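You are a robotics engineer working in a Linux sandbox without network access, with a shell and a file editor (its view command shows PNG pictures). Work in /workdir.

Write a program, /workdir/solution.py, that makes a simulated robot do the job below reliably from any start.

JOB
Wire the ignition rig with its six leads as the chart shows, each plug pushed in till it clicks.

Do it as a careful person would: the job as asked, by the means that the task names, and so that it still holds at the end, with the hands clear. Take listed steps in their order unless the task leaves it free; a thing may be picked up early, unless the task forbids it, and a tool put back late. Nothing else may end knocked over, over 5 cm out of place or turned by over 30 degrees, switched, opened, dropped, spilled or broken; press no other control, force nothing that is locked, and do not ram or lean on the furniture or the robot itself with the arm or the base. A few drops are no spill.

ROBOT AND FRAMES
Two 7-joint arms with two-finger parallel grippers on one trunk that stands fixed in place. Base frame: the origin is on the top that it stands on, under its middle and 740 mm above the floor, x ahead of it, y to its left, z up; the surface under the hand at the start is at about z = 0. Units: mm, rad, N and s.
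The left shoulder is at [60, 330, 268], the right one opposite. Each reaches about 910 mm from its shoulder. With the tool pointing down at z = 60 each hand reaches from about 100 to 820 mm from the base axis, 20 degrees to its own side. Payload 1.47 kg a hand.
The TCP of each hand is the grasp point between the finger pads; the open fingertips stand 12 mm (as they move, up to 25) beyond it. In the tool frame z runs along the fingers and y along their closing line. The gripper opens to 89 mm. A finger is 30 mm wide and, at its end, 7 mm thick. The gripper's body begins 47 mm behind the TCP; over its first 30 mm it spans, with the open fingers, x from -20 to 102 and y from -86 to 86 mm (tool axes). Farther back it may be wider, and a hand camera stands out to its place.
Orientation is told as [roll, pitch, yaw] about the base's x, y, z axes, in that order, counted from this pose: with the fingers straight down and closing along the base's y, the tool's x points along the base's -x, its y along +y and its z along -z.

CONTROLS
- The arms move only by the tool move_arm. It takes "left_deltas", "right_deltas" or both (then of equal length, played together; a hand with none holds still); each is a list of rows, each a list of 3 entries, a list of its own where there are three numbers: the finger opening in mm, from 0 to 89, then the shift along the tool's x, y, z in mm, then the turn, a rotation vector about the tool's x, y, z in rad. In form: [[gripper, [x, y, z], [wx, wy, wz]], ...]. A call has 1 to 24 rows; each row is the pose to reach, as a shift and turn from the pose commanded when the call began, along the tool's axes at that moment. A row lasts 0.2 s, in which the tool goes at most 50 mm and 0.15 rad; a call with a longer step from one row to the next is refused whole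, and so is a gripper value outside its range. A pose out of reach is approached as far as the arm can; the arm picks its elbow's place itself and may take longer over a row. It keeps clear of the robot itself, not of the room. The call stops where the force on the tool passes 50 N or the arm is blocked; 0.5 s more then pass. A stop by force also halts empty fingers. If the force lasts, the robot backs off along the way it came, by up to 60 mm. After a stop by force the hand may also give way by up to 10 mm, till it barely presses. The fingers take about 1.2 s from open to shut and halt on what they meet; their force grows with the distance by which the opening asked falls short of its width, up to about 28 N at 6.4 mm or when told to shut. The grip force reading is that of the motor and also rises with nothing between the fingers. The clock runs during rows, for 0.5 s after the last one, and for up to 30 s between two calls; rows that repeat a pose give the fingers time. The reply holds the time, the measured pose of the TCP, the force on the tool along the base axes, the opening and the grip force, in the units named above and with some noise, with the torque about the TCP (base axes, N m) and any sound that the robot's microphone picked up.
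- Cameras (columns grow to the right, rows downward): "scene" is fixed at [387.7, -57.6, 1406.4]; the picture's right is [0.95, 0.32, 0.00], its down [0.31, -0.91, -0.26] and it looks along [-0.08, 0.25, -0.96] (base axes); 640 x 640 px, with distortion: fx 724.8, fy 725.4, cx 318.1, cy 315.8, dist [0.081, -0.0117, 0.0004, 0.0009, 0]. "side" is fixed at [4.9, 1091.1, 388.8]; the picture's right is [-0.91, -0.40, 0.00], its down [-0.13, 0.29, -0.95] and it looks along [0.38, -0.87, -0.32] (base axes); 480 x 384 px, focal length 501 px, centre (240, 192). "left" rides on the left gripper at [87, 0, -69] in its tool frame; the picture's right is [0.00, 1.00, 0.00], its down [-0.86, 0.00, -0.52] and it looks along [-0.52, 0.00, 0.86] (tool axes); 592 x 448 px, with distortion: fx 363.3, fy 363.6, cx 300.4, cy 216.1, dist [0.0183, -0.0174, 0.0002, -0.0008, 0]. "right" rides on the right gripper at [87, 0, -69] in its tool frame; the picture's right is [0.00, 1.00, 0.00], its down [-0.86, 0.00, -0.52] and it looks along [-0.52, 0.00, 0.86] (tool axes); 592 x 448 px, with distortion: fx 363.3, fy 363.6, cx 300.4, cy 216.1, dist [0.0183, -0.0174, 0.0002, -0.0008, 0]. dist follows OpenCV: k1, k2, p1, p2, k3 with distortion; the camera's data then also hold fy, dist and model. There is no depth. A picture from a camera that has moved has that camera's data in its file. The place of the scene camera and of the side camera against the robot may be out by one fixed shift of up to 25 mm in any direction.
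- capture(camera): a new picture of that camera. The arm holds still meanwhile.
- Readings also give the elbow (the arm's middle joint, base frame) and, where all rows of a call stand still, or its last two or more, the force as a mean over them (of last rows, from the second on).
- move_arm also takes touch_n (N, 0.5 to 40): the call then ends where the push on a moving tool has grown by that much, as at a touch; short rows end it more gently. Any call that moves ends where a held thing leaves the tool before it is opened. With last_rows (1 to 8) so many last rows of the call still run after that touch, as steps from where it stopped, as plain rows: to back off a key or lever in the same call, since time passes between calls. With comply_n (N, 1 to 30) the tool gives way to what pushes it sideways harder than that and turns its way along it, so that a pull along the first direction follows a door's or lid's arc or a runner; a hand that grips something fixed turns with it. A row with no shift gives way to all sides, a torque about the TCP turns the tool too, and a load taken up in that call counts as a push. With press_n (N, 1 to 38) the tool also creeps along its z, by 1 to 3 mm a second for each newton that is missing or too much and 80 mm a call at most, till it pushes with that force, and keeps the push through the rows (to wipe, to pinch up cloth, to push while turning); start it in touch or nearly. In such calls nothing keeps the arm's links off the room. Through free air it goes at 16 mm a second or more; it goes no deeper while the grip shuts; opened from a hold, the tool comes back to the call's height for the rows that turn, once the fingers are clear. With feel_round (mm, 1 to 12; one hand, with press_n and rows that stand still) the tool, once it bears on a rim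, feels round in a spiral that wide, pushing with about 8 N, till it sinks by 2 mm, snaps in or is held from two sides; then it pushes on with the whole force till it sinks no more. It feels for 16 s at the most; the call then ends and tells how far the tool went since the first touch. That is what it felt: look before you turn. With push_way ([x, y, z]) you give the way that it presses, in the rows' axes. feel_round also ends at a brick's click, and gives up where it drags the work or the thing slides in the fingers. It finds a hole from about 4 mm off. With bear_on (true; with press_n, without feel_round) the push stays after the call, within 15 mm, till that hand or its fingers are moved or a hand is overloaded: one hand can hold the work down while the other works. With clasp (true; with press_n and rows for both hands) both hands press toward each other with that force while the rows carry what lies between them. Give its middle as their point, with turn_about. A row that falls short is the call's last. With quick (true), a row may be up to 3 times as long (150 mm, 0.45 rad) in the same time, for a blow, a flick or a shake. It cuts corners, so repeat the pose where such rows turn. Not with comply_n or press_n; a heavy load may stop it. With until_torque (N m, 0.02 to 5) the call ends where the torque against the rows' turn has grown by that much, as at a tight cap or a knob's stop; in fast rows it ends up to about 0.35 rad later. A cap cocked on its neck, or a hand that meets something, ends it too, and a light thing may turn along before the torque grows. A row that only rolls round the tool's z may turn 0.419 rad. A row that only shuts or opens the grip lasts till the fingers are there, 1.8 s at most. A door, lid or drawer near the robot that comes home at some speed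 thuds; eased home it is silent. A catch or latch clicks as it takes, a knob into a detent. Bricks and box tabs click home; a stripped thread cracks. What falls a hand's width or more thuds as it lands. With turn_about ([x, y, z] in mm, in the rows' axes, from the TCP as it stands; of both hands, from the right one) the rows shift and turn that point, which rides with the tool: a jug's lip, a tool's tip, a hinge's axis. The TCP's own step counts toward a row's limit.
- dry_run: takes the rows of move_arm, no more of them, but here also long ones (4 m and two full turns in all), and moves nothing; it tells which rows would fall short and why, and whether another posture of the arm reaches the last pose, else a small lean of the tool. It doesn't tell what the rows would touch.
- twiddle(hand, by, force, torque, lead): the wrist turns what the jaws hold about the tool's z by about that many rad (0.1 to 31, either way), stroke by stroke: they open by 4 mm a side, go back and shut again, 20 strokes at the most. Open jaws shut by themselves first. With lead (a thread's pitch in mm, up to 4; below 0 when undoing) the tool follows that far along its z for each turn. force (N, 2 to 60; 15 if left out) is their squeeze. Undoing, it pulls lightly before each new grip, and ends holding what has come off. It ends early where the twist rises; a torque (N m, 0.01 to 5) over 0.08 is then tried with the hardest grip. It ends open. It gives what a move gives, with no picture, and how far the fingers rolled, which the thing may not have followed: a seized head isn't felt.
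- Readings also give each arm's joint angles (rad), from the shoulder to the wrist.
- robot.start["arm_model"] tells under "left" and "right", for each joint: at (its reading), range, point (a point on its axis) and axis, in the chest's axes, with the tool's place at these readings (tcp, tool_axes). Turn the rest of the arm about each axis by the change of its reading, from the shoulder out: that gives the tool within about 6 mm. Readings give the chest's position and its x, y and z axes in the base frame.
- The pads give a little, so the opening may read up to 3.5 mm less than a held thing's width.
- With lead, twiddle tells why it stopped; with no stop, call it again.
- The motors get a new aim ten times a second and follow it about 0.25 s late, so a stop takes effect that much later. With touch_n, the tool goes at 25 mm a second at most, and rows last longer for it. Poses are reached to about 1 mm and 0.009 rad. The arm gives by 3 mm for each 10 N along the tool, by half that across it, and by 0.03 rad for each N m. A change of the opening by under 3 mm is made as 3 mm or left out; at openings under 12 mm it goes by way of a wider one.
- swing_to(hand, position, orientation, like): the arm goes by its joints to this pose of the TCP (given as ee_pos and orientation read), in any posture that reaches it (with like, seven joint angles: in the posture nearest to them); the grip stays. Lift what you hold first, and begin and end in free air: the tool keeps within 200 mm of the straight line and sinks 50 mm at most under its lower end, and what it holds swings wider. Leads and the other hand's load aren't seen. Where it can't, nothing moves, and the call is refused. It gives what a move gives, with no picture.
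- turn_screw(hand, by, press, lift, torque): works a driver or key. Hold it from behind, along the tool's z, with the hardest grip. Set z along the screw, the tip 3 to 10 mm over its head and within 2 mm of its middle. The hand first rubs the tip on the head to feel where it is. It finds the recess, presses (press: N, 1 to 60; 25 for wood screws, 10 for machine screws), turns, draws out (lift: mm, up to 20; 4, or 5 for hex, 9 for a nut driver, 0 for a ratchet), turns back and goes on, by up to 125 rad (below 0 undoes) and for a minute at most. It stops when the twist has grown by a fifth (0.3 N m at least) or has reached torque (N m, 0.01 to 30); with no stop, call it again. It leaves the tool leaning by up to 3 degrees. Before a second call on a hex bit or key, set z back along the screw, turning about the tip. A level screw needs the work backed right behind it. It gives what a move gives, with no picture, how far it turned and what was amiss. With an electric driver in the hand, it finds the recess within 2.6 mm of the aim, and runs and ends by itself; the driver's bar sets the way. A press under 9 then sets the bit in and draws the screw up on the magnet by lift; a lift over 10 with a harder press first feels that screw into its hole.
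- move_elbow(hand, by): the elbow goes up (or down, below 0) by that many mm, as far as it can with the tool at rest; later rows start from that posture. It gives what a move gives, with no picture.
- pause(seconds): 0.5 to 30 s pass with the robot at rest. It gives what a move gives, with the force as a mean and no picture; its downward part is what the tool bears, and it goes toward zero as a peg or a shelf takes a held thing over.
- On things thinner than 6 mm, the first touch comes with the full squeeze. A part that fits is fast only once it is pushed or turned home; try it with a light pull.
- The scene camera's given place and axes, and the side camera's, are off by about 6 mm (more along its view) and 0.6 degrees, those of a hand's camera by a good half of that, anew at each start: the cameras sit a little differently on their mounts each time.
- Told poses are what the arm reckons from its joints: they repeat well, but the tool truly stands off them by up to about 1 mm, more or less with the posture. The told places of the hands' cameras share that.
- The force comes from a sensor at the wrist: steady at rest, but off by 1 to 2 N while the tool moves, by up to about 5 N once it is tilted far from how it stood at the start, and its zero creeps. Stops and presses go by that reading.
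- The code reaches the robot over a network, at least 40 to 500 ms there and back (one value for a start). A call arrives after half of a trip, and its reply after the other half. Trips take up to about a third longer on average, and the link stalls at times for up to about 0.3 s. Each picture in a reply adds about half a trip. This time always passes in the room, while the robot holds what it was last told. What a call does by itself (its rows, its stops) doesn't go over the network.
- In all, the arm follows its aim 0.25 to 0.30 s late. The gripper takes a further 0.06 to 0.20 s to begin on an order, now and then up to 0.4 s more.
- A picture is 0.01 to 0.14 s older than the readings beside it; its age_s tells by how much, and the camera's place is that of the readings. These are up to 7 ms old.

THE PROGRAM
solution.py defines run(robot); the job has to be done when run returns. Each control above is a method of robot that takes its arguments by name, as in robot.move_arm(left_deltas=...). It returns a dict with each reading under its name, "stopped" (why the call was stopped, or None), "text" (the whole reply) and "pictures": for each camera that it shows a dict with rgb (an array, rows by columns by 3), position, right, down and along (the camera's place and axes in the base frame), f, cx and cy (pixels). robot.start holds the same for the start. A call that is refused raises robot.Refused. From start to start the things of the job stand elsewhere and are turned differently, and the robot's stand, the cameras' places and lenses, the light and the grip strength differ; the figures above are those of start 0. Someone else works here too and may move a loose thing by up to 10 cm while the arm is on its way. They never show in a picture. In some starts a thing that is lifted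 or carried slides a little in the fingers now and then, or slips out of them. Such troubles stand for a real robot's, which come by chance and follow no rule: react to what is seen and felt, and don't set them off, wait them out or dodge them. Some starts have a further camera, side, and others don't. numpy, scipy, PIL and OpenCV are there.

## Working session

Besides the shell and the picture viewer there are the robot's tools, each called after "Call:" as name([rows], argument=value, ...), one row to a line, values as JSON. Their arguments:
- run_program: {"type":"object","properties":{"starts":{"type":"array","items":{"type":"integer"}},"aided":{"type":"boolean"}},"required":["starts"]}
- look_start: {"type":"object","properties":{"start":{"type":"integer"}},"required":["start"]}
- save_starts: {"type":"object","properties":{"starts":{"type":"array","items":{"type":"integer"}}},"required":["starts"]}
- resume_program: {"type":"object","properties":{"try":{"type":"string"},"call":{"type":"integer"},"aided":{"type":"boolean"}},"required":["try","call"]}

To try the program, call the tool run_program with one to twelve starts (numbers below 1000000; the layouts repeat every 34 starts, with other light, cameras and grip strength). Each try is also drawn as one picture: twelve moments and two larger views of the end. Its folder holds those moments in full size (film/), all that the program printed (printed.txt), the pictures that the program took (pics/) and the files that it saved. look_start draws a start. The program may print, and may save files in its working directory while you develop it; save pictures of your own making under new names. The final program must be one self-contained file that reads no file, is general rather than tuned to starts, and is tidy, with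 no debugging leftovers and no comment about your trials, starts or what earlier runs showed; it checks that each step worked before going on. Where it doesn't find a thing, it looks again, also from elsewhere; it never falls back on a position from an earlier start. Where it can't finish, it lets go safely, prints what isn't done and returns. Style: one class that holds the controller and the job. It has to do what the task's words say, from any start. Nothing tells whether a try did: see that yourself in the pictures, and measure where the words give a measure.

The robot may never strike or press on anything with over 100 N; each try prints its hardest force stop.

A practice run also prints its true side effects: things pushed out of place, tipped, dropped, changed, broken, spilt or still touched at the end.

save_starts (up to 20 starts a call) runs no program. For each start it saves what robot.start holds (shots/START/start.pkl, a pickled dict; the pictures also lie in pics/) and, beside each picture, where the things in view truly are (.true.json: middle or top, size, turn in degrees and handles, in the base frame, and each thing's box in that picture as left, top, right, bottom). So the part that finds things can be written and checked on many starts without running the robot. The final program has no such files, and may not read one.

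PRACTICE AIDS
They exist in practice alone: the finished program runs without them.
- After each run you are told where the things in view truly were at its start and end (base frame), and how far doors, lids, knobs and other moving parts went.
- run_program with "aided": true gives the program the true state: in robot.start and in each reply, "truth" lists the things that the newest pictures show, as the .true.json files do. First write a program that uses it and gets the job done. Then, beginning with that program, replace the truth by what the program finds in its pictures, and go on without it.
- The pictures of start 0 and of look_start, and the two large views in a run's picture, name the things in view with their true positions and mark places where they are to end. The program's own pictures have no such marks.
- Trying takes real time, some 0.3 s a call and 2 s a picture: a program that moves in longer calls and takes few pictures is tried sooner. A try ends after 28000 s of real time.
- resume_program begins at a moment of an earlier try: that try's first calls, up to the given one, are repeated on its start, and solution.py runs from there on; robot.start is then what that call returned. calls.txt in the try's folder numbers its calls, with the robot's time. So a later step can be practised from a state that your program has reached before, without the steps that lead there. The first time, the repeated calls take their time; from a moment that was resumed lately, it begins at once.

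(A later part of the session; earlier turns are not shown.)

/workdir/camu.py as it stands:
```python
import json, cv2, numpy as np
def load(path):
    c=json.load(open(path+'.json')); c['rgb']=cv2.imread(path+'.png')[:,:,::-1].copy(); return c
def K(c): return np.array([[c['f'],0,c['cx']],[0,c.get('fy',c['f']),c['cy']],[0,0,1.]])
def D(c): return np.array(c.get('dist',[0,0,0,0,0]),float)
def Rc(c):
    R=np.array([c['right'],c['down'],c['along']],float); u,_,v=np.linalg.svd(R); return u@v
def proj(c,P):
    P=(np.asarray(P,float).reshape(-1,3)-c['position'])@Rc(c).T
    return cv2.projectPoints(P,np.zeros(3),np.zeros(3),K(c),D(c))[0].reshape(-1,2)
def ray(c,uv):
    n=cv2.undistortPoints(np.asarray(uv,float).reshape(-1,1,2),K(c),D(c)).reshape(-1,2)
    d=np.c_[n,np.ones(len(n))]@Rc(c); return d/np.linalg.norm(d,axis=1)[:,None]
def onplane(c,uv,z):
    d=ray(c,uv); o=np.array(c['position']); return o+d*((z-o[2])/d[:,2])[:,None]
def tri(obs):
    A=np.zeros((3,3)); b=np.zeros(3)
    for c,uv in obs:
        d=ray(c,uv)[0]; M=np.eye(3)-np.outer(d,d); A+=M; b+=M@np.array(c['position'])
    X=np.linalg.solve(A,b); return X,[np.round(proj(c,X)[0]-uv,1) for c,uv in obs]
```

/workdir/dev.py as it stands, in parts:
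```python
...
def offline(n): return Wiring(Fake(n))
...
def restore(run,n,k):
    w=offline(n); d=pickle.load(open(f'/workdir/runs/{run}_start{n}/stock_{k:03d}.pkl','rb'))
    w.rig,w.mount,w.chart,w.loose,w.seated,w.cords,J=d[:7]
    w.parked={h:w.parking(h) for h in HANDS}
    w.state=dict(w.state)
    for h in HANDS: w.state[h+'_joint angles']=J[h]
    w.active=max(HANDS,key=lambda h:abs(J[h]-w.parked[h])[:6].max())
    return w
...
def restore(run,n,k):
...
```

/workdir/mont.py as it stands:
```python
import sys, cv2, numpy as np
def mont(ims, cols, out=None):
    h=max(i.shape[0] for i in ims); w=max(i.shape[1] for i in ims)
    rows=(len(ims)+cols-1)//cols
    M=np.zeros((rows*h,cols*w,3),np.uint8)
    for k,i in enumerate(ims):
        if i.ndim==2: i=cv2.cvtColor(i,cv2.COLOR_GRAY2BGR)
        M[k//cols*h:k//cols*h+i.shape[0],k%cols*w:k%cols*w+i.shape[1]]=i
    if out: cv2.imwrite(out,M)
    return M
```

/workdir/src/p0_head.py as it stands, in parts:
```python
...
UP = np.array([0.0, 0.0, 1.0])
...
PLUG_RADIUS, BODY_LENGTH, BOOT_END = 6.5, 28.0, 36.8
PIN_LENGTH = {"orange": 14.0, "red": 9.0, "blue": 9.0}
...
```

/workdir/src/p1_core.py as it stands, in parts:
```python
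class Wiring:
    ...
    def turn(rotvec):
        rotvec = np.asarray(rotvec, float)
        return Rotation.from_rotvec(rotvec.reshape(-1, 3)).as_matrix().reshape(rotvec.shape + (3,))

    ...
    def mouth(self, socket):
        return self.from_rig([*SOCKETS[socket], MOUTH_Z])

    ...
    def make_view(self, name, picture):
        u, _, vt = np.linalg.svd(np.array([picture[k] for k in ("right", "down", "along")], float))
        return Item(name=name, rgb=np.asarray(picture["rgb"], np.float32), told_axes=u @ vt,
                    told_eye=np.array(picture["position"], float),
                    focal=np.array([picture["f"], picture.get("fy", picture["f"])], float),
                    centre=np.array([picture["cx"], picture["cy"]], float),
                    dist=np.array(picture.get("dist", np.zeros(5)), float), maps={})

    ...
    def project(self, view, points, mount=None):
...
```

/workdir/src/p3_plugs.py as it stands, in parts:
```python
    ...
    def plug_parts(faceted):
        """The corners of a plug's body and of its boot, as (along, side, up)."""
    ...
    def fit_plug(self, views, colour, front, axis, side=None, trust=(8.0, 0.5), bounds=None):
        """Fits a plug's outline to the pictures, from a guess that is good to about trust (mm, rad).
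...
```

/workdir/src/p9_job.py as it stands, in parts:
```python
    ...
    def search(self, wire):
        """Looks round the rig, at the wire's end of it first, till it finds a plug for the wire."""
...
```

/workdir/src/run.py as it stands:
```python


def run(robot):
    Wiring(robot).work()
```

```bash
cd /workdir; cat src/p2a_rig.py src/p4_cords.py; cat ed.py build.py; sed -n '/1338.5/,/1342.3/p' runs/009_start31/printed.txt
```

```text
    # ------------------------------------------------------------- the rig

    @staticmethod
    def rig_picture(x, y):
        """How the rig looks from above, at these places in its frame."""
        def box(cx, cy, hx, hy):
            return (abs(x - cx) < hx) & (abs(y - cy) < hy)

        image = np.zeros(x.shape + (3,), np.float32) + (55, 130, 95)
        image[box(0, 0, 114, 204)] = (190, 155, 80)
        image[box(-64, 0, 25, 86) | box(-62, 150, 38, 32) | box(-62, -150, 38, 32)] = (55, 57, 60)
        image[box(LABEL_X, 0, 6, 80)] = (140, 140, 140)
        image[box(-78, 156, 15, 25)] = (205, 170, 35)
        image[box(*SOCKETS["battery"], 13, 13)] = (195, 50, 55)
        image[box(*SOCKETS["switch"], 13, 13)] = (45, 85, 195)
        for name in "ABCD":
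            cx, cy = SOCKETS[name]
            image[np.hypot(x - CYLINDER_X, y - cy) < 28] = (45, 45, 45)
            image[box(CYLINDER_X, cy, 12, 12)] = (180, 180, 180)
            image[box(cx, cy, 13, 13)] = (235, 235, 230)
        return image

    def search_rig(self, view, step=6.0):
        """The rig's likeliest pose in one picture, with the match's score."""
        def channels(rgb):
            r, g, b = np.moveaxis(rgb, -1, 0)
            return np.float32(np.dstack([(r + g + b) / 4, r - g, (r + g) / 2 - b]))

        points = self.lattice([420, 0, MOUTH_Z - 5], [1, 0, 0], [0, 1, 0], 600, 840, step)
        ground = self.sample(cv2.GaussianBlur(view.rgb, (0, 0), 1.5), self.project(view, points), np.nan)
        seen = ~np.isnan(ground[..., 0])
        if seen.sum() < 500:
            return 0.0, None
        ground[~seen] = np.median(ground[seen], axis=0)
        ground = channels(ground)
        best = (0.0, None)
        for yaw in np.radians(np.arange(-90, 91, 5)):
            reach = abs(self.turn(UP * yaw)) @ [120, 210, 0]
            local = self.lattice([0, 0, 0], [1, 0, 0], [0, 1, 0], reach[0], reach[1], step) @ self.turn(UP * yaw)
            pattern = cv2.GaussianBlur(channels(self.rig_picture(local[..., 0], local[..., 1])), (0, 0), 0.8)
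            score, cell = self.peak(cv2.matchTemplate(ground, pattern, cv2.TM_CCOEFF_NORMED))
            if score > best[0]:
                best = (score, np.array([420 + cell[0] * step, cell[1] * step, 0.0, yaw]))
        return best

    @staticmethod
    def rig_marks():
        """The rig's small marks: place, half size of the pattern, and its brightness at (x, y)."""
        def disc(radius):
            return lambda x, y: np.clip((np.hypot(x, y) - radius) * 2, -1, 1)

        def ring(radius):
            return lambda x, y: np.exp(-((np.hypot(x, y) - radius) / 0.7) ** 2)

        def label(hx, hy):
            return lambda x, y: np.where((abs(x) < hx - 2) & (abs(y) < hy - 2), 0.3,
                                         np.clip(np.minimum(hx - abs(x), hy - abs(y)) * 2, -1, 1))

        marks = {}
        for name, (x, y) in SOCKETS.items():
            if name in "ABCD":
                marks[name] = ((x, y, MOUTH_Z), 5.5, disc(2.4))
                marks["cylinder " + name] = ((CYLINDER_X, y, CYLINDER_Z), 18, label(12, 12))
            else:
                marks[name] = ((x, y, MOUTH_Z), 5.5, ring(2.7 if name.isdigit() else 3.6))
                if abs(y) < 100:
                    marks["label " + name] = ((LABEL_X, y, MOUTH_Z), 11, label(6.5, 9.3))
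        for sx, sy in itertools.product((-1, 1), repeat=2):
            marks[f"screw {sx} {sy}"] = ((sx * SCREW[0], sy * SCREW[1], SCREW[2]), 6, disc(4))
        return marks

    def find_mark(self, view, mark, reach, least=0.6):
        """Where a mark of the rig is in the picture, or None."""
        place, half, brightness = mark
        step = max(0.35, reach / 25)
        local = self.lattice([0, 0, 0], [1, 0, 0], [0, 1, 0], half, half, step)
        pattern = cv2.GaussianBlur(np.float32(brightness(local[..., 0], local[..., 1])), (0, 0), 0.5 / step)
        points = self.from_rig(self.lattice(place, [1, 0, 0], [0, 1, 0], half + reach, half + reach, step))
        patch = self.sample(view.rgb[..., 1], self.project(view, points), np.nan)
        if np.isnan(patch).any():
            return None
        score, cell = self.peak(cv2.matchTemplate(np.float32(patch), pattern, cv2.TM_CCOEFF_NORMED))
        if score < least:
            return None
        return self.project(view, self.from_rig(np.array(place) + [cell[0] * step, cell[1] * step, 0]))

    def sight_marks(self, view, reach):
        """The rig's marks that a picture shows, without those that disagree with the rest; None if too few."""
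        found = [(mark[0], self.find_mark(view, mark, reach)) for name, mark in self.rig_marks().items()
                 if reach < 10 or name.startswith("cylinder")]
        found = [(place, pixel) for place, pixel in found if pixel is not None]
        if len(found) < 2:
            return None
        places, pixels = map(np.array, zip(*found))
        misses = pixels - self.project(view, self.from_rig(places))
        kept = np.linalg.norm(misses - np.median(misses, 0), axis=1) < reach / 2
        return Item(view=view, places=places[kept], pixels=pixels[kept]) if kept.sum() >= 2 else None

    def fit_rig(self, sightings):
        """Fits the rig's pose and the mounts of the hands' cameras to marks that were sighted.

        The marks of one picture share the arm's error, so their common miss counts for less."""
        def misses(x):
            mounts = dict(zip(HANDS, x[4:].reshape(2, 6)))
            errors = [self.project(seen.view, self.from_rig(seen.places, x[:4]), mounts[seen.view.name]) - seen.pixels
                      for seen in sightings]
            errors = [(error - (1 - (1 + 8 * len(error)) ** -0.5) * error.mean(0)).ravel() / 0.2 for error in errors]
            return np.concatenate(errors + [x[4:] / np.tile(np.repeat([3, 0.006], 3), 2), x[2:3]])

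        guess = np.concatenate([self.rig] + [self.mount[hand] for hand in HANDS])
        fit = least_squares(misses, guess, loss="soft_l1", x_scale="jac", max_nfev=25).x
        self.rig, self.mount = fit[:4], dict(zip(HANDS, fit[4:].reshape(2, 6)))
        for socket, plug in self.seated.items():
            plug.front = self.mouth(socket)

    # ----------------------------------------------------------- the cords

    def cord_map(self, view, colour):
        """A picture in which the cord of a lead with plugs of this colour is bright."""
        if (colour, "cord") not in view.maps:
            rgb = cv2.GaussianBlur(view.rgb, (0, 0), 0.8)
            r, g, b = np.moveaxis(rgb, -1, 0)
            level = cv2.GaussianBlur(rgb.mean(2), (0, 0), 12) + 25
            bright = {"orange": rgb.min(2), "red": r - np.maximum(g, b), "blue": 1.3 * (b - np.maximum(r, g))}[colour]
            view.maps[colour, "cord"] = bright, level
        return view.maps[colour, "cord"]

    def cord_evidence(self, views, colour, points, ways):
        """How clearly the pictures show a cord that runs these ways through these points, up to 1."""
        total, count = np.zeros(len(points)), np.zeros(len(points))
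        for view in views:
            bright, level = self.cord_map(view, colour)
            pixels = self.project(view, points)
            width = 2.8 * view.focal[0] / np.linalg.norm(points - self.placed(view)[0], axis=1) + 1.2
            side = self.unit((self.project(view, points + ways) - pixels)[:, ::-1] * [1, -1]) * width[:, None]
            middle = self.sample(bright, pixels)
            ridge = middle - np.maximum(self.sample(bright, pixels + side), self.sample(bright, pixels - side))
            known = self.sample(self.colour_maps(view, "orange").known, pixels) > 0.5
            total += known * (middle > 0) * np.tanh(np.maximum(ridge, 0) / (0.4 * self.sample(level, pixels, 1.0)))
            count += known
        return total / np.maximum(count, 2)

    def trace_cord(self, views, plug, others, step=CORD_STEP, beam=250):
        """Follows a plug's cord through the pictures.

        Returns, for each of the other plugs that it may lead to, an item with the two ends,
        the cord's points and a score of up to 1; the likeliest comes first.
        The plug keeps the first stretch of its cord as its tail."""
        bends = np.array([(0, 0)] + [(bend * np.cos(angle), bend * np.sin(angle))
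                                     for bend, count in ((0.1, 6), (0.22, 8), (0.4, 8))
                                     for angle in np.arange(count) * 2 * np.pi / count])
        jitter = np.array(list(itertools.product((-1.2, 0, 1.2), repeat=2))) @ self.across(plug.axis)
        paths = (plug.front - BOOT_END * plug.axis + jitter)[:, None]
        ways, curls, scores = np.tile(-plug.axis, (9, 1)), np.zeros((9, 3)), np.zeros(9)
        found = {}
        for length in np.arange(step, CORD_LENGTH + 25, step):
            side = self.unit(np.cross(ways, [0.01, 0.02, 1]))
            changes = bends @ np.stack([side, np.cross(ways, side)], 1)
            turned = self.unit((ways + 0.6 * curls)[:, None] + changes).reshape(-1, 3)
            parents = np.repeat(np.arange(len(paths)), len(bends))
            points = paths[parents, -1] + step * turned
            totals = (scores[parents] + self.cord_evidence(views, plug.colour, points, turned)
                      - 6 * (changes ** 2).sum(2).ravel() - 0.4 * np.maximum(1 - points[:, 2], 0))
            order = np.argsort(-totals)[:10 * beam]
            cells = np.round(np.c_[points[order] / 2.5, turned[order] * 3]).astype(int)
            order = order[np.sort(np.unique(cells, axis=0, return_index=True)[1])[:beam]]
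            paths = np.concatenate([paths[parents[order]], points[order, None]], 1)
            ways, curls, scores = turned[order], turned[order] - ways[parents[order]], totals[order]
            if paths.shape[1] == 24:
                plug.tail = paths[0]
            for index, other in enumerate(others if length > CORD_LENGTH - 60 else ()):
                gaps = np.linalg.norm(paths[:, -1] - other.front + BOOT_END * other.axis, axis=1)
                rest = max(CORD_LENGTH - length, 0) * self.holds(self.seated.values(), other)
                gaps = np.maximum(gaps - 0.7 * rest, 0)
                strain = (0.3 * gaps + 4 * (1 - ways @ other.axis) * (rest < 20)
                          + 0.3 * max(abs(length + rest - CORD_LENGTH) - 6, 0))
                ends = (scores - strain) * step / (length + rest / 2) - (gaps > 12)
                best = np.argmax(ends)
                if ends[best] > (found[index].score if index in found else 0.0):
                    found[index] = Item(ends=(plug, other), points=paths[best], score=float(ends[best]))
        return sorted(found.values(), key=lambda cord: -cord.score)

def sub(f,a,b,c=1):
    f='/workdir/src/'+f; s=open(f).read(); assert s.count(a)>=1,(f,a); assert c==0 or s.count(a)==1,('many',f,a); open(f,'w').write(s.replace(a,b))
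def cut(f,a,b,new):
    """replace from the start of a up to (not including) b; b None = to the end"""
    f='/workdir/src/'+f; s=open(f).read(); i=s.index(a); j=len(s) if b is None else s.index(b,i+1); open(f,'w').write(s[:i]+new+s[j:])
import glob,sys,re
s=''.join(open(f).read() for f in sorted(glob.glob('/workdir/src/p*.py')))
if len(sys.argv)>1 and sys.argv[1]!='final': s+=open(sys.argv[1]).read()
else: s+=open('/workdir/src/run.py').read()
if 'final' in sys.argv: s=''.join(l for l in s.splitlines(True) if '#DBG' not in l)
open('/workdir/solution.py','w').write(s); compile(s,'s','exec'); print(len(s.splitlines()),'lines')
1338.5    press 3.4 [0.7 0.2 7.9]
1339.4    press 3.1 [-0.3  0.5 11.3]
1340.3    press 2.2 [-0.3  0.8 13.9]
1341.3    heard snap
1341.3    press -1.0 [0.3 0.5 8.4]
1342.3 RESULT SW True 12.9
```

```bash
cd /workdir; cat > t_h.py <<'EOF'
from dev import *
import glob
run,n,k=sys.argv[1],int(sys.argv[2]),int(sys.argv[3]); socket=sys.argv[4]
w=restore(run,n,k)
fs=sorted(f for f in glob.glob(f'/workdir/runs/{run}_start{n}/pics/*.png') if not f.split('/')[-1].startswith('000'))
ims=[]
for j in sys.argv[5:]:
    f=fs[int(j)-1]; v=w.make_view(f[:-4].split('_')[-1],load(f[:-4]))
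    c=w.project(v,w.mouth(socket)+15*UP); s=6
    M=np.array([[s,0,240-s*c[0]],[0,s,240-s*c[1]]])
    im=cv2.warpAffine(np.uint8(v.rgb[...,::-1]),M,(480,480),flags=cv2.INTER_CUBIC)
    for part in w.plug_parts(False):
        p=w.project(v,w.mouth(socket)+part@np.array([-UP,[1,0,0],[0,1,0]]))@M[:,:2].T+M[:,2]
        cv2.polylines(im,[cv2.convexHull(np.int32(p))],True,(0,255,255),1)
    ims.append(im)
mont(ims,3,'/workdir/v/h.png')
EOF
python t_h.py 009 31 177 SW 175 176 177 181 182 183
```

```text
(no output)
```

View /workdir/v/h.png

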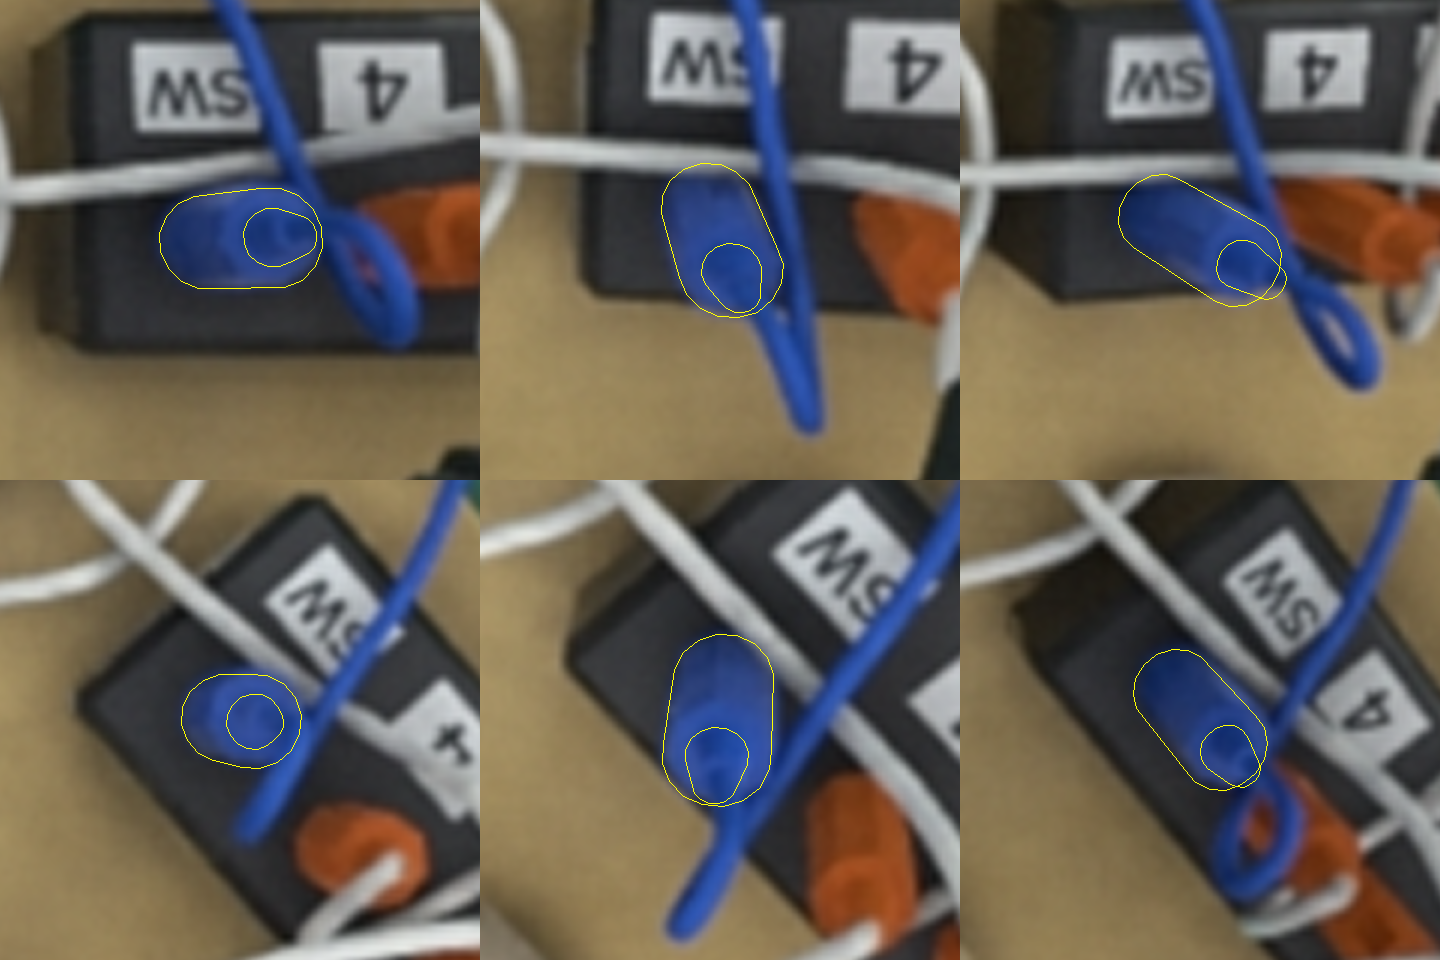

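```bash
cd /workdir; cat > t_hand.py <<'EOF'
from dev import *
for run,n in (('009',16),('009',31)):
    w=offline(n)
    fs=sorted(f for f in glob.glob(f'/workdir/runs/{run}_start{n}/pics/*.png') if not f.split('/')[-1].startswith('000'))
    for l in open(f'/workdir/runs/{run}_start{n}/printed.txt'):
        m=re.search(r'in hand .* support \S+ (\S+) pic (\d+)',l)
        if not m: continue
        width,k=float(m[1]),int(m[2])
        name,front,frame,colour,w.mount,w.rig,T=pickle.load(open(f'/workdir/runs/{run}_start{n}/hand_{k:03d}.pkl','rb'))
        v=w.make_view(name,load(fs[k-1][:-4])); pin=PIN_LENGTH[colour]
        roll=max(np.pi/8-np.arccos(min(width/14.05,1)),0)
        side=w.turn(roll*frame[:,0])@frame[:,2]
        out=[]
        for trust in ((3,0.2),(0.5,0.02)):
            seen=max((w.fit_plug([v],colour,front+s*frame[:,0],frame[:,0],side,trust) for s in ((0,4,-4) if trust[0]>1 else (0,))),key=lambda f:f.support-0.02*np.linalg.norm(f.front-front))
            tip=(seen.front+pin*seen.axis-front-pin*frame[:,0])@frame
            out.append('%s %s %.2f'%(tip.round(1),np.degrees(seen.axis@frame[:,1:]).round(0),seen.support))
        c=front+frame[:,0]*(pin-BOOT_END)/2
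        print(n,k,colour,width,' | '.join(out),'truth',((T[0]['centre']-c)@frame).round(1) if colour!='blue' else '')
EOF
python t_hand.py
```

```text
16 13 orange 13.2 [ 2.1  0.9 -1.1] [ 3. -1.] 0.44 | [ 0.2  0.5 -1. ] [ 1. -0.] 0.42 truth [ 0.2 -0.3  0. ]
16 14 orange 13.2 [ 1.7 -0.3 -1.2] [ 2. -1.] 0.55 | [ 0. -0. -1.] [ 1. -0.] 0.57 truth [-0.1 -0.   0.1]
16 15 orange 13.2 [ 1.9  0.  -0.3] [ 2. -0.] 0.68 | [ 0.1  0.2 -0.3] [ 1. -0.] 0.68 truth [-0.1  0.1  0.2]
16 34 orange 13.2 [-0.8 -0.4 -1.3] [-1. -1.] 0.78 | [-0.7  0.  -1.2] [-0. -1.] 0.78 truth [-0.4 -0.2 -0.2]
16 35 orange 13.2 [-0.5 -0.2 -1.3] [-1. -1.] 0.80 | [-0.5  0.  -1.3] [-0. -1.] 0.80 truth [-0.6  0.1 -0.5]
16 36 orange 13.2 [-0.9 -1.4 -1.3] [-2. -1.] 0.77 | [-0.8 -0.  -1.2] [-0. -1.] 0.78 truth [-0.6 -0.2 -0.1]
16 44 orange 13.6 [-0.   1.  -0.5] [0. 1.] 0.75 | [ 0.1  0.2 -0.5] [-0.  1.] 0.72 truth [0.  0.4 0.2]
16 45 orange 13.6 [-0.   0.3 -0.6] [-1.  1.] 0.72 | [ 0.1  0.1 -0.6] [-0.  1.] 0.69 truth [0.8 0.5 0.5]
16 46 orange 13.6 [-0.2  1.3 -0.6] [1. 1.] 0.68 | [-0.1  0.3 -0.6] [0. 1.] 0.65 truth [0.3 0.5 0.3]
16 53 orange 13.2 [ 2.4  1.2 -0.3] [ 3. -0.] 0.60 | [ 0.5  1.3 -0.3] [ 1. -0.] 0.54 truth [ 1.2  0.2 -0.6]
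16 54 orange 13.2 [2.5 1.  0.2] [ 2. -0.] 0.73 | [0.5 1.2 0.3] [ 1. -0.] 0.69 truth [ 1.1  0.5 -0.2]
16 55 orange 13.2 [2.4 1.5 0.4] [ 3. -0.] 0.77 | [0.5 1.5 0.3] [ 1. -0.] 0.72 truth [0.6 0.4 0.1]
16 68 orange 13.2 [-0.6 -0.1 -1.3] [-2. -1.] 0.73 | [-0.5 -0.  -1.2] [-1. -1.] 0.72 truth [-0.4  0.5 -0.2]
16 69 orange 13.2 [-0.4 -1.2 -1.8] [-3. -1.] 0.72 | [-0.4 -0.  -1.6] [-0. -1.] 0.67 truth [-0.3 -0.4 -0.2]
16 70 orange 12.8 [-0.6 -0.5 -1.3] [-1. -1.] 0.61 | [-0.6 -0.1 -1.1] [-0. -1.] 0.59 truth [-0.6 -0.4 -0.8]
16 83 red 13.2 [-0.6  0.5 -0.6] [-1.  0.] 0.74 | [-0.4 -0.  -0.6] [-0.  0.] 0.71 truth [-0.1  0.3 -0.1]
16 84 red 13.2 [-0.3 -0.3 -0.7] [-3.  0.] 0.75 | [-0.2 -0.  -0.7] [-1.  0.] 0.74 truth [ 0.2 -0.4 -0.5]
16 85 red 13.2 [-0.9 -0.1 -0.8] [-1. -0.] 0.62 | [-0.7 -0.2 -0.8] [-0. -0.] 0.63 truth [-0.1  0.3 -0.2]
16 98 red 13.2 [-0.5  1.9  0.8] [6. 0.] 0.61 | [-0.8  0.2  0.8] [1. 0.] 0.63 truth [-0.4  0.3  0.4]
16 99 red 13.2 [-0.7  2.2  0.6] [3. 0.] 0.72 | [-0.7  0.2  0.6] [1. 0.] 0.70 truth [-0.3  0.6  0.6]
16 100 red 13.2 [1.  0.  0.5] [-0. -0.] 0.15 | [ 0.  -0.   0.4] [-0. -0.] 0.16 truth [-0.7  0.4 -0.7]
16 110 orange 13.2 [-0.3  1.8  0.2] [-0. -0.] 0.64 | [-0.2  0.2  0.2] [-0. -0.] 0.60 truth [-0.4  0.9  0. ]
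16 111 orange 13.2 [-0.5  2.6  0.3] [ 1. -0.] 0.62 | [-0.3  0.2  0.3] [-0. -0.] 0.58 truth [-0.4  1.1 -0.1]
16 112 orange 13.2 [-0.4  3.1  0.2] [ 2. -0.] 0.59 | [-0.3  0.2  0.2] [-0. -0.] 0.57 truth [-0.5  1.2  0.1]
16 119 orange 13.2 [-0.1 -1.8 -0.6] [-4. -1.] 0.70 | [-0.   0.1 -0.6] [-0. -1.] 0.70 truth [-0.2  1.  -0.4]
16 120 orange 13.2 [-0.4 -2.  -0.6] [-4. -1.] 0.73 | [-0.2  0.2 -0.6] [-0. -0.] 0.72 truth [ 0.4  0.5 -0.7]
16 121 orange 13.2 [-0.1  2.1 -0.7] [ 1. -0.] 0.42 | [-0.5  0.  -0.7] [-0. -0.] 0.45 truth [ 0.2  0.6 -0.7]
16 128 orange 13.2 [ 0.7 -0.9  0.8] [2. 1.] 0.54 | [-0.5 -0.9  0.7] [1. 0.] 0.55 truth [-1.3 -0.9 -0.1]
16 129 orange 13.2 [ 0.5 -1.   0.6] [2. 0.] 0.56 | [-0.5 -1.   0.5] [1. 0.] 0.57 truth [-1.3 -0.4  0.2]
16 130 orange 13.2 [ 0.7 -0.6  0.5] [2. 1.] 0.67 | [-0.4 -0.6  0.4] [1. 1.] 0.69 truth [-0.8 -0.1  0.3]
16 137 orange 14.1 [ 0.3  1.7 -0.6] [ 0. -0.] 0.78 | [ 0.5  0.3 -0.6] [-0. -0.] 0.77 truth [ 0.5  0.4 -0.4]
16 138 orange 14.1 [-0.4 -5.6 -0.1] [-10.  -0.] 0.82 | [ 0.2 -0.4  0. ] [-1.  0.] 0.78 truth [ 0.3 -3.   0.3]
16 139 orange 14.1 [-0.3 -1.7  0.1] [-3. -0.] 0.56 | [-0.1 -0.2  0.1] [-1. -0.] 0.53 truth [-0.2 -3.   0.4]
16 171 blue 13.2 [-1.1 -1.5 -1.8] [-3. -2.] 0.62 | [-0.9 -0.1 -1.7] [ 0. -2.] 0.58 truth 
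16 172 blue 13.2 [-1.2 -1.5 -2.1] [-2. -2.] 0.52 | [-1.1 -0.  -2. ] [ 0. -2.] 0.57 truth 
16 173 blue 13.2 [-1.  -1.5 -2. ] [-0. -2.] 0.48 | [-1.  -0.  -1.8] [ 0. -2.] 0.49 truth 
16 180 blue 12.8 [ 3.6  0.8 -0.4] [ 7. -1.] 0.60 | [-0.2 -0.5  0.1] [ 1. -0.] 0.61 truth 
16 181 blue 12.8 [ 3.7 -2.   1.1] [1. 1.] 0.57 | [-0.1 -0.4  0.1] [ 1. -0.] 0.50 truth 
16 182 blue 12.8 [ 2.1 -0.2  0.1] [ 3. -1.] 0.68 | [-0.1 -0.   0.2] [ 1. -0.] 0.72 truth 
31 13 orange 12.9 [ 0.1 -0.5  0. ] [-1.  0.] 0.69 | [ 0.1 -0.1  0. ] [-0.  0.] 0.70 truth [-0.5 -0.   0.4]
31 14 orange 12.9 [ 0.1 -1.2  0.3] [-1.  0.] 0.71 | [ 0.  -0.1  0.3] [-0.  0.] 0.71 truth [-0.4  0.   0.3]
31 15 orange 12.9 [ 0.2 -1.4  0.6] [-3.  0.] 0.68 | [ 0.1 -0.1  0.6] [-0.  0.] 0.67 truth [-0.3  0.7  0. ]
31 22 orange 13.1 [-0.1  0.2 -0.5] [ 1. -1.] 0.65 | [-0.1 -0.  -0.5] [ 0. -1.] 0.65 truth [ 0.1 -0.8 -0.2]
31 23 orange 13.1 [-0.3  0.5 -0.3] [ 1. -1.] 0.62 | [-0.2  0.  -0.3] [ 0. -1.] 0.63 truth [-0.6 -1.1 -0.1]
31 24 orange 13.1 [-0.4  1.2 -0.3] [ 1. -1.] 0.57 | [-0.3  0.  -0.3] [ 0. -1.] 0.58 truth [-0.5 -0.6 -0.5]
31 31 orange 13.1 [ 0.3 -1.1  0.7] [-3.  0.] 0.67 | [ 0.3 -0.   0.7] [-1.  0.] 0.66 truth [0.6 0.5 0.2]
31 32 orange 13.1 [ 0.3 -1.5  0.9] [-2.  0.] 0.65 | [ 0.3 -0.2  0.8] [-0.  0.] 0.63 truth [0.7 0.6 0.4]
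31 33 orange 13.1 [ 0.  -0.8  0.6] [-2.  0.] 0.59 | [ 0.  -0.   0.6] [-0.  0.] 0.58 truth [0.3 0.2 0.5]
31 41 orange 13.1 [0.  0.5 0.6] [0. 0.] 0.66 | [0.  0.1 0.6] [0. 0.] 0.65 truth [ 0.5  0.  -0.4]
31 42 orange 13.1 [-0.2  0.5  0.4] [ 1. -0.] 0.66 | [-0.2  0.   0.4] [ 0. -0.] 0.67 truth [-0.3  0.3 -0.3]
31 43 orange 13.1 [ 0.4 -0.2  1.2] [-1. -0.] 0.60 | [ 0.5 -0.   1.1] [-0. -0.] 0.60 truth [1.  0.3 0.6]
31 50 red 13.1 [ 0.6 -0.1  0.5] [-0.  1.] 0.68 | [0.6 0.1 0.5] [-0.  1.] 0.68 truth [ 0.9 -0.6 -0.3]
31 51 red 13.1 [0.5 0.3 0.8] [-1.  1.] 0.64 | [0.6 0.2 0.7] [-0.  1.] 0.65 truth [ 0.5  0.1 -0.1]
31 52 red 13.1 [0.3 0.9 0.8] [1. 1.] 0.62 | [0.4 0.2 0.8] [0. 1.] 0.62 truth [ 0.2 -0.7  0.6]
31 65 red 13.1 [-0.2 -0.9 -0.4] [-1. -0.] 0.66 | [-0.3 -0.1 -0.4] [-0. -0.] 0.66 truth [ 0.1 -1.  -0.2]
31 66 red 13.1 [-0.4 -0.9 -0. ] [-1. -1.] 0.63 | [-0.5 -0.2 -0. ] [-0. -1.] 0.63 truth [-0.1 -0.1 -0.2]
31 67 red 13.1 [-0.3 -0.2  0.4] [2. 0.] 0.30 | [-0.3 -0.1  0.3] [ 0. -0.] 0.32 truth [ 0.2 -0.3 -0.3]
31 77 orange 13.1 [-0.   1.3  0.7] [1. 0.] 0.63 | [-0.   0.1  0.7] [-0.  0.] 0.64 truth [-0.3  0.2 -0.6]
31 78 orange 13.1 [0.  0.6 0.5] [-0.  0.] 0.66 | [-0.   0.2  0.5] [-0.  0.] 0.65 truth [ 0.3 -0.6 -0.5]
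31 79 orange 13.1 [-0.1  1.   0.4] [1. 0.] 0.62 | [-0.1  0.1  0.4] [0. 0.] 0.61 truth [-0.4  0.1 -0.8]
31 101 orange 13.6 [-1.   1.2  1. ] [ 3. -1.] 0.59 | [-0.9 -0.1  1. ] [ 0. -1.] 0.59 truth [ 0.2  0.3 -0.2]
31 102 orange 13.6 [-0.3  1.   0.6] [ 2. -1.] 0.58 | [-0.2  0.1  0.6] [ 0. -1.] 0.57 truth [-0.1  0.9  0. ]
31 103 orange 13.6 [-0.9  1.   0.5] [ 2. -1.] 0.60 | [-0.8 -0.1  0.5] [ 0. -1.] 0.60 truth [-0.3  0.9 -0.5]
31 110 orange 12.9 [-1.1  0.9  0.2] [-1. -0.] 0.65 | [-0.8 -0.   0.3] [-0. -0.] 0.63 truth [-1.2  0.9 -0.6]
31 111 orange 12.9 [-0.6  0.9  0.5] [-0. -0.] 0.63 | [-0.4  0.1  0.5] [-0. -0.] 0.63 truth [-0.1  0.2 -0.6]
31 112 orange 12.9 [-0.7  0.2  0.5] [-1. -0.] 0.53 | [-0.6 -0.   0.4] [-0. -0.] 0.53 truth [-0.1  0.6  0.4]
31 125 orange 12.9 [ 0.5  0.9 -0.8] [ 1. -0.] 0.73 | [ 0.5  0.2 -0.8] [ 0. -0.] 0.73 truth [ 1.2 -0.3  0.2]
31 126 orange 12.9 [-0.3  0.3 -0.5] [ 0. -0.] 0.70 | [-0.2 -0.  -0.5] [ 0. -0.] 0.70 truth [ 0.4 -0.2  0.4]
31 127 orange 12.9 [-0.1  0.9 -0.5] [ 1. -0.] 0.65 | [-0.   0.1 -0.5] [ 0. -0.] 0.64 truth [0.6 0.1 0.3]
31 134 blue 13.1 [-0.6 -0.2 -1.1] [-2. -1.] 0.66 | [-0.5 -0.1 -1.1] [-0. -1.] 0.66 truth 
31 135 blue 13.1 [-0.6  0.1 -0.9] [-2. -1.] 0.63 | [-0.4 -0.  -0.9] [-0. -1.] 0.63 truth 
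31 136 blue 13.1 [-0.8  0.4 -1. ] [-1. -1.] 0.63 | [-0.6  0.  -1. ] [-0. -1.] 0.63 truth 
31 144 blue 14.0 [-0.6  1.7  0.4] [ 1. -0.] 0.75 | [-0.3  0.2  0.4] [ 0. -0.] 0.75 truth 
31 145 blue 14.0 [ 0.3 -0.4 -0. ] [-2.  0.] 0.43 | [ 0.3 -0.1 -0. ] [-1.  0.] 0.43 truth 
31 146 blue 14.0 [-1.4 -3.4  0.3] [-12.   1.] 0.37 | [-0.  -0.2  0.2] [-0. -0.] 0.39 truth 
31 153 blue 14.0 [-0.6  0.9 -0.2] [ 1. -1.] 0.78 | [-0.4  0.1 -0.2] [ 0. -1.] 0.75 truth 
31 154 blue 14.0 [-0.1 -4.2  0.9] [-7.  0.] 0.73 | [ 0.2 -0.2  0.8] [-0. -0.] 0.67 truth 
31 155 blue 14.0 [0.6 0.3 0.1] [ 0. -0.] 0.38 | [ 0.5 -0.1  0.1] [-0. -0.] 0.40 truth 
31 163 blue 12.9 [-0.5  2.1 -0.4] [-0. -1.] 0.42 | [-0.2  0.1 -0.2] [ 0. -1.] 0.45 truth 
31 164 blue 12.9 [-0.4  0.5  0.1] [-1.  0.] 0.45 | [-0.3  0.   0.1] [0. 0.] 0.47 truth 
31 165 blue 12.9 [ -5.3 -10.6   0.2] [-43.   0.] 0.51 | [-0.2  0.   0.1] [-0. -1.] 0.35 truth 
31 172 blue 12.9 [-0.3 -0.3  0.5] [-1.  1.] 0.56 | [-0.3  0.1  0.4] [-0.  0.] 0.58 truth 
31 173 blue 12.9 [-0.1 -0.6  0.4] [-2.  0.] 0.53 | [-0.3 -0.   0.4] [-0.  0.] 0.53 truth 
31 174 blue 12.9 [ 0.  -0.8  0.9] [-1.  0.] 0.40 | [-0.3 -0.   0.8] [-0.  0.] 0.50 truth 
```

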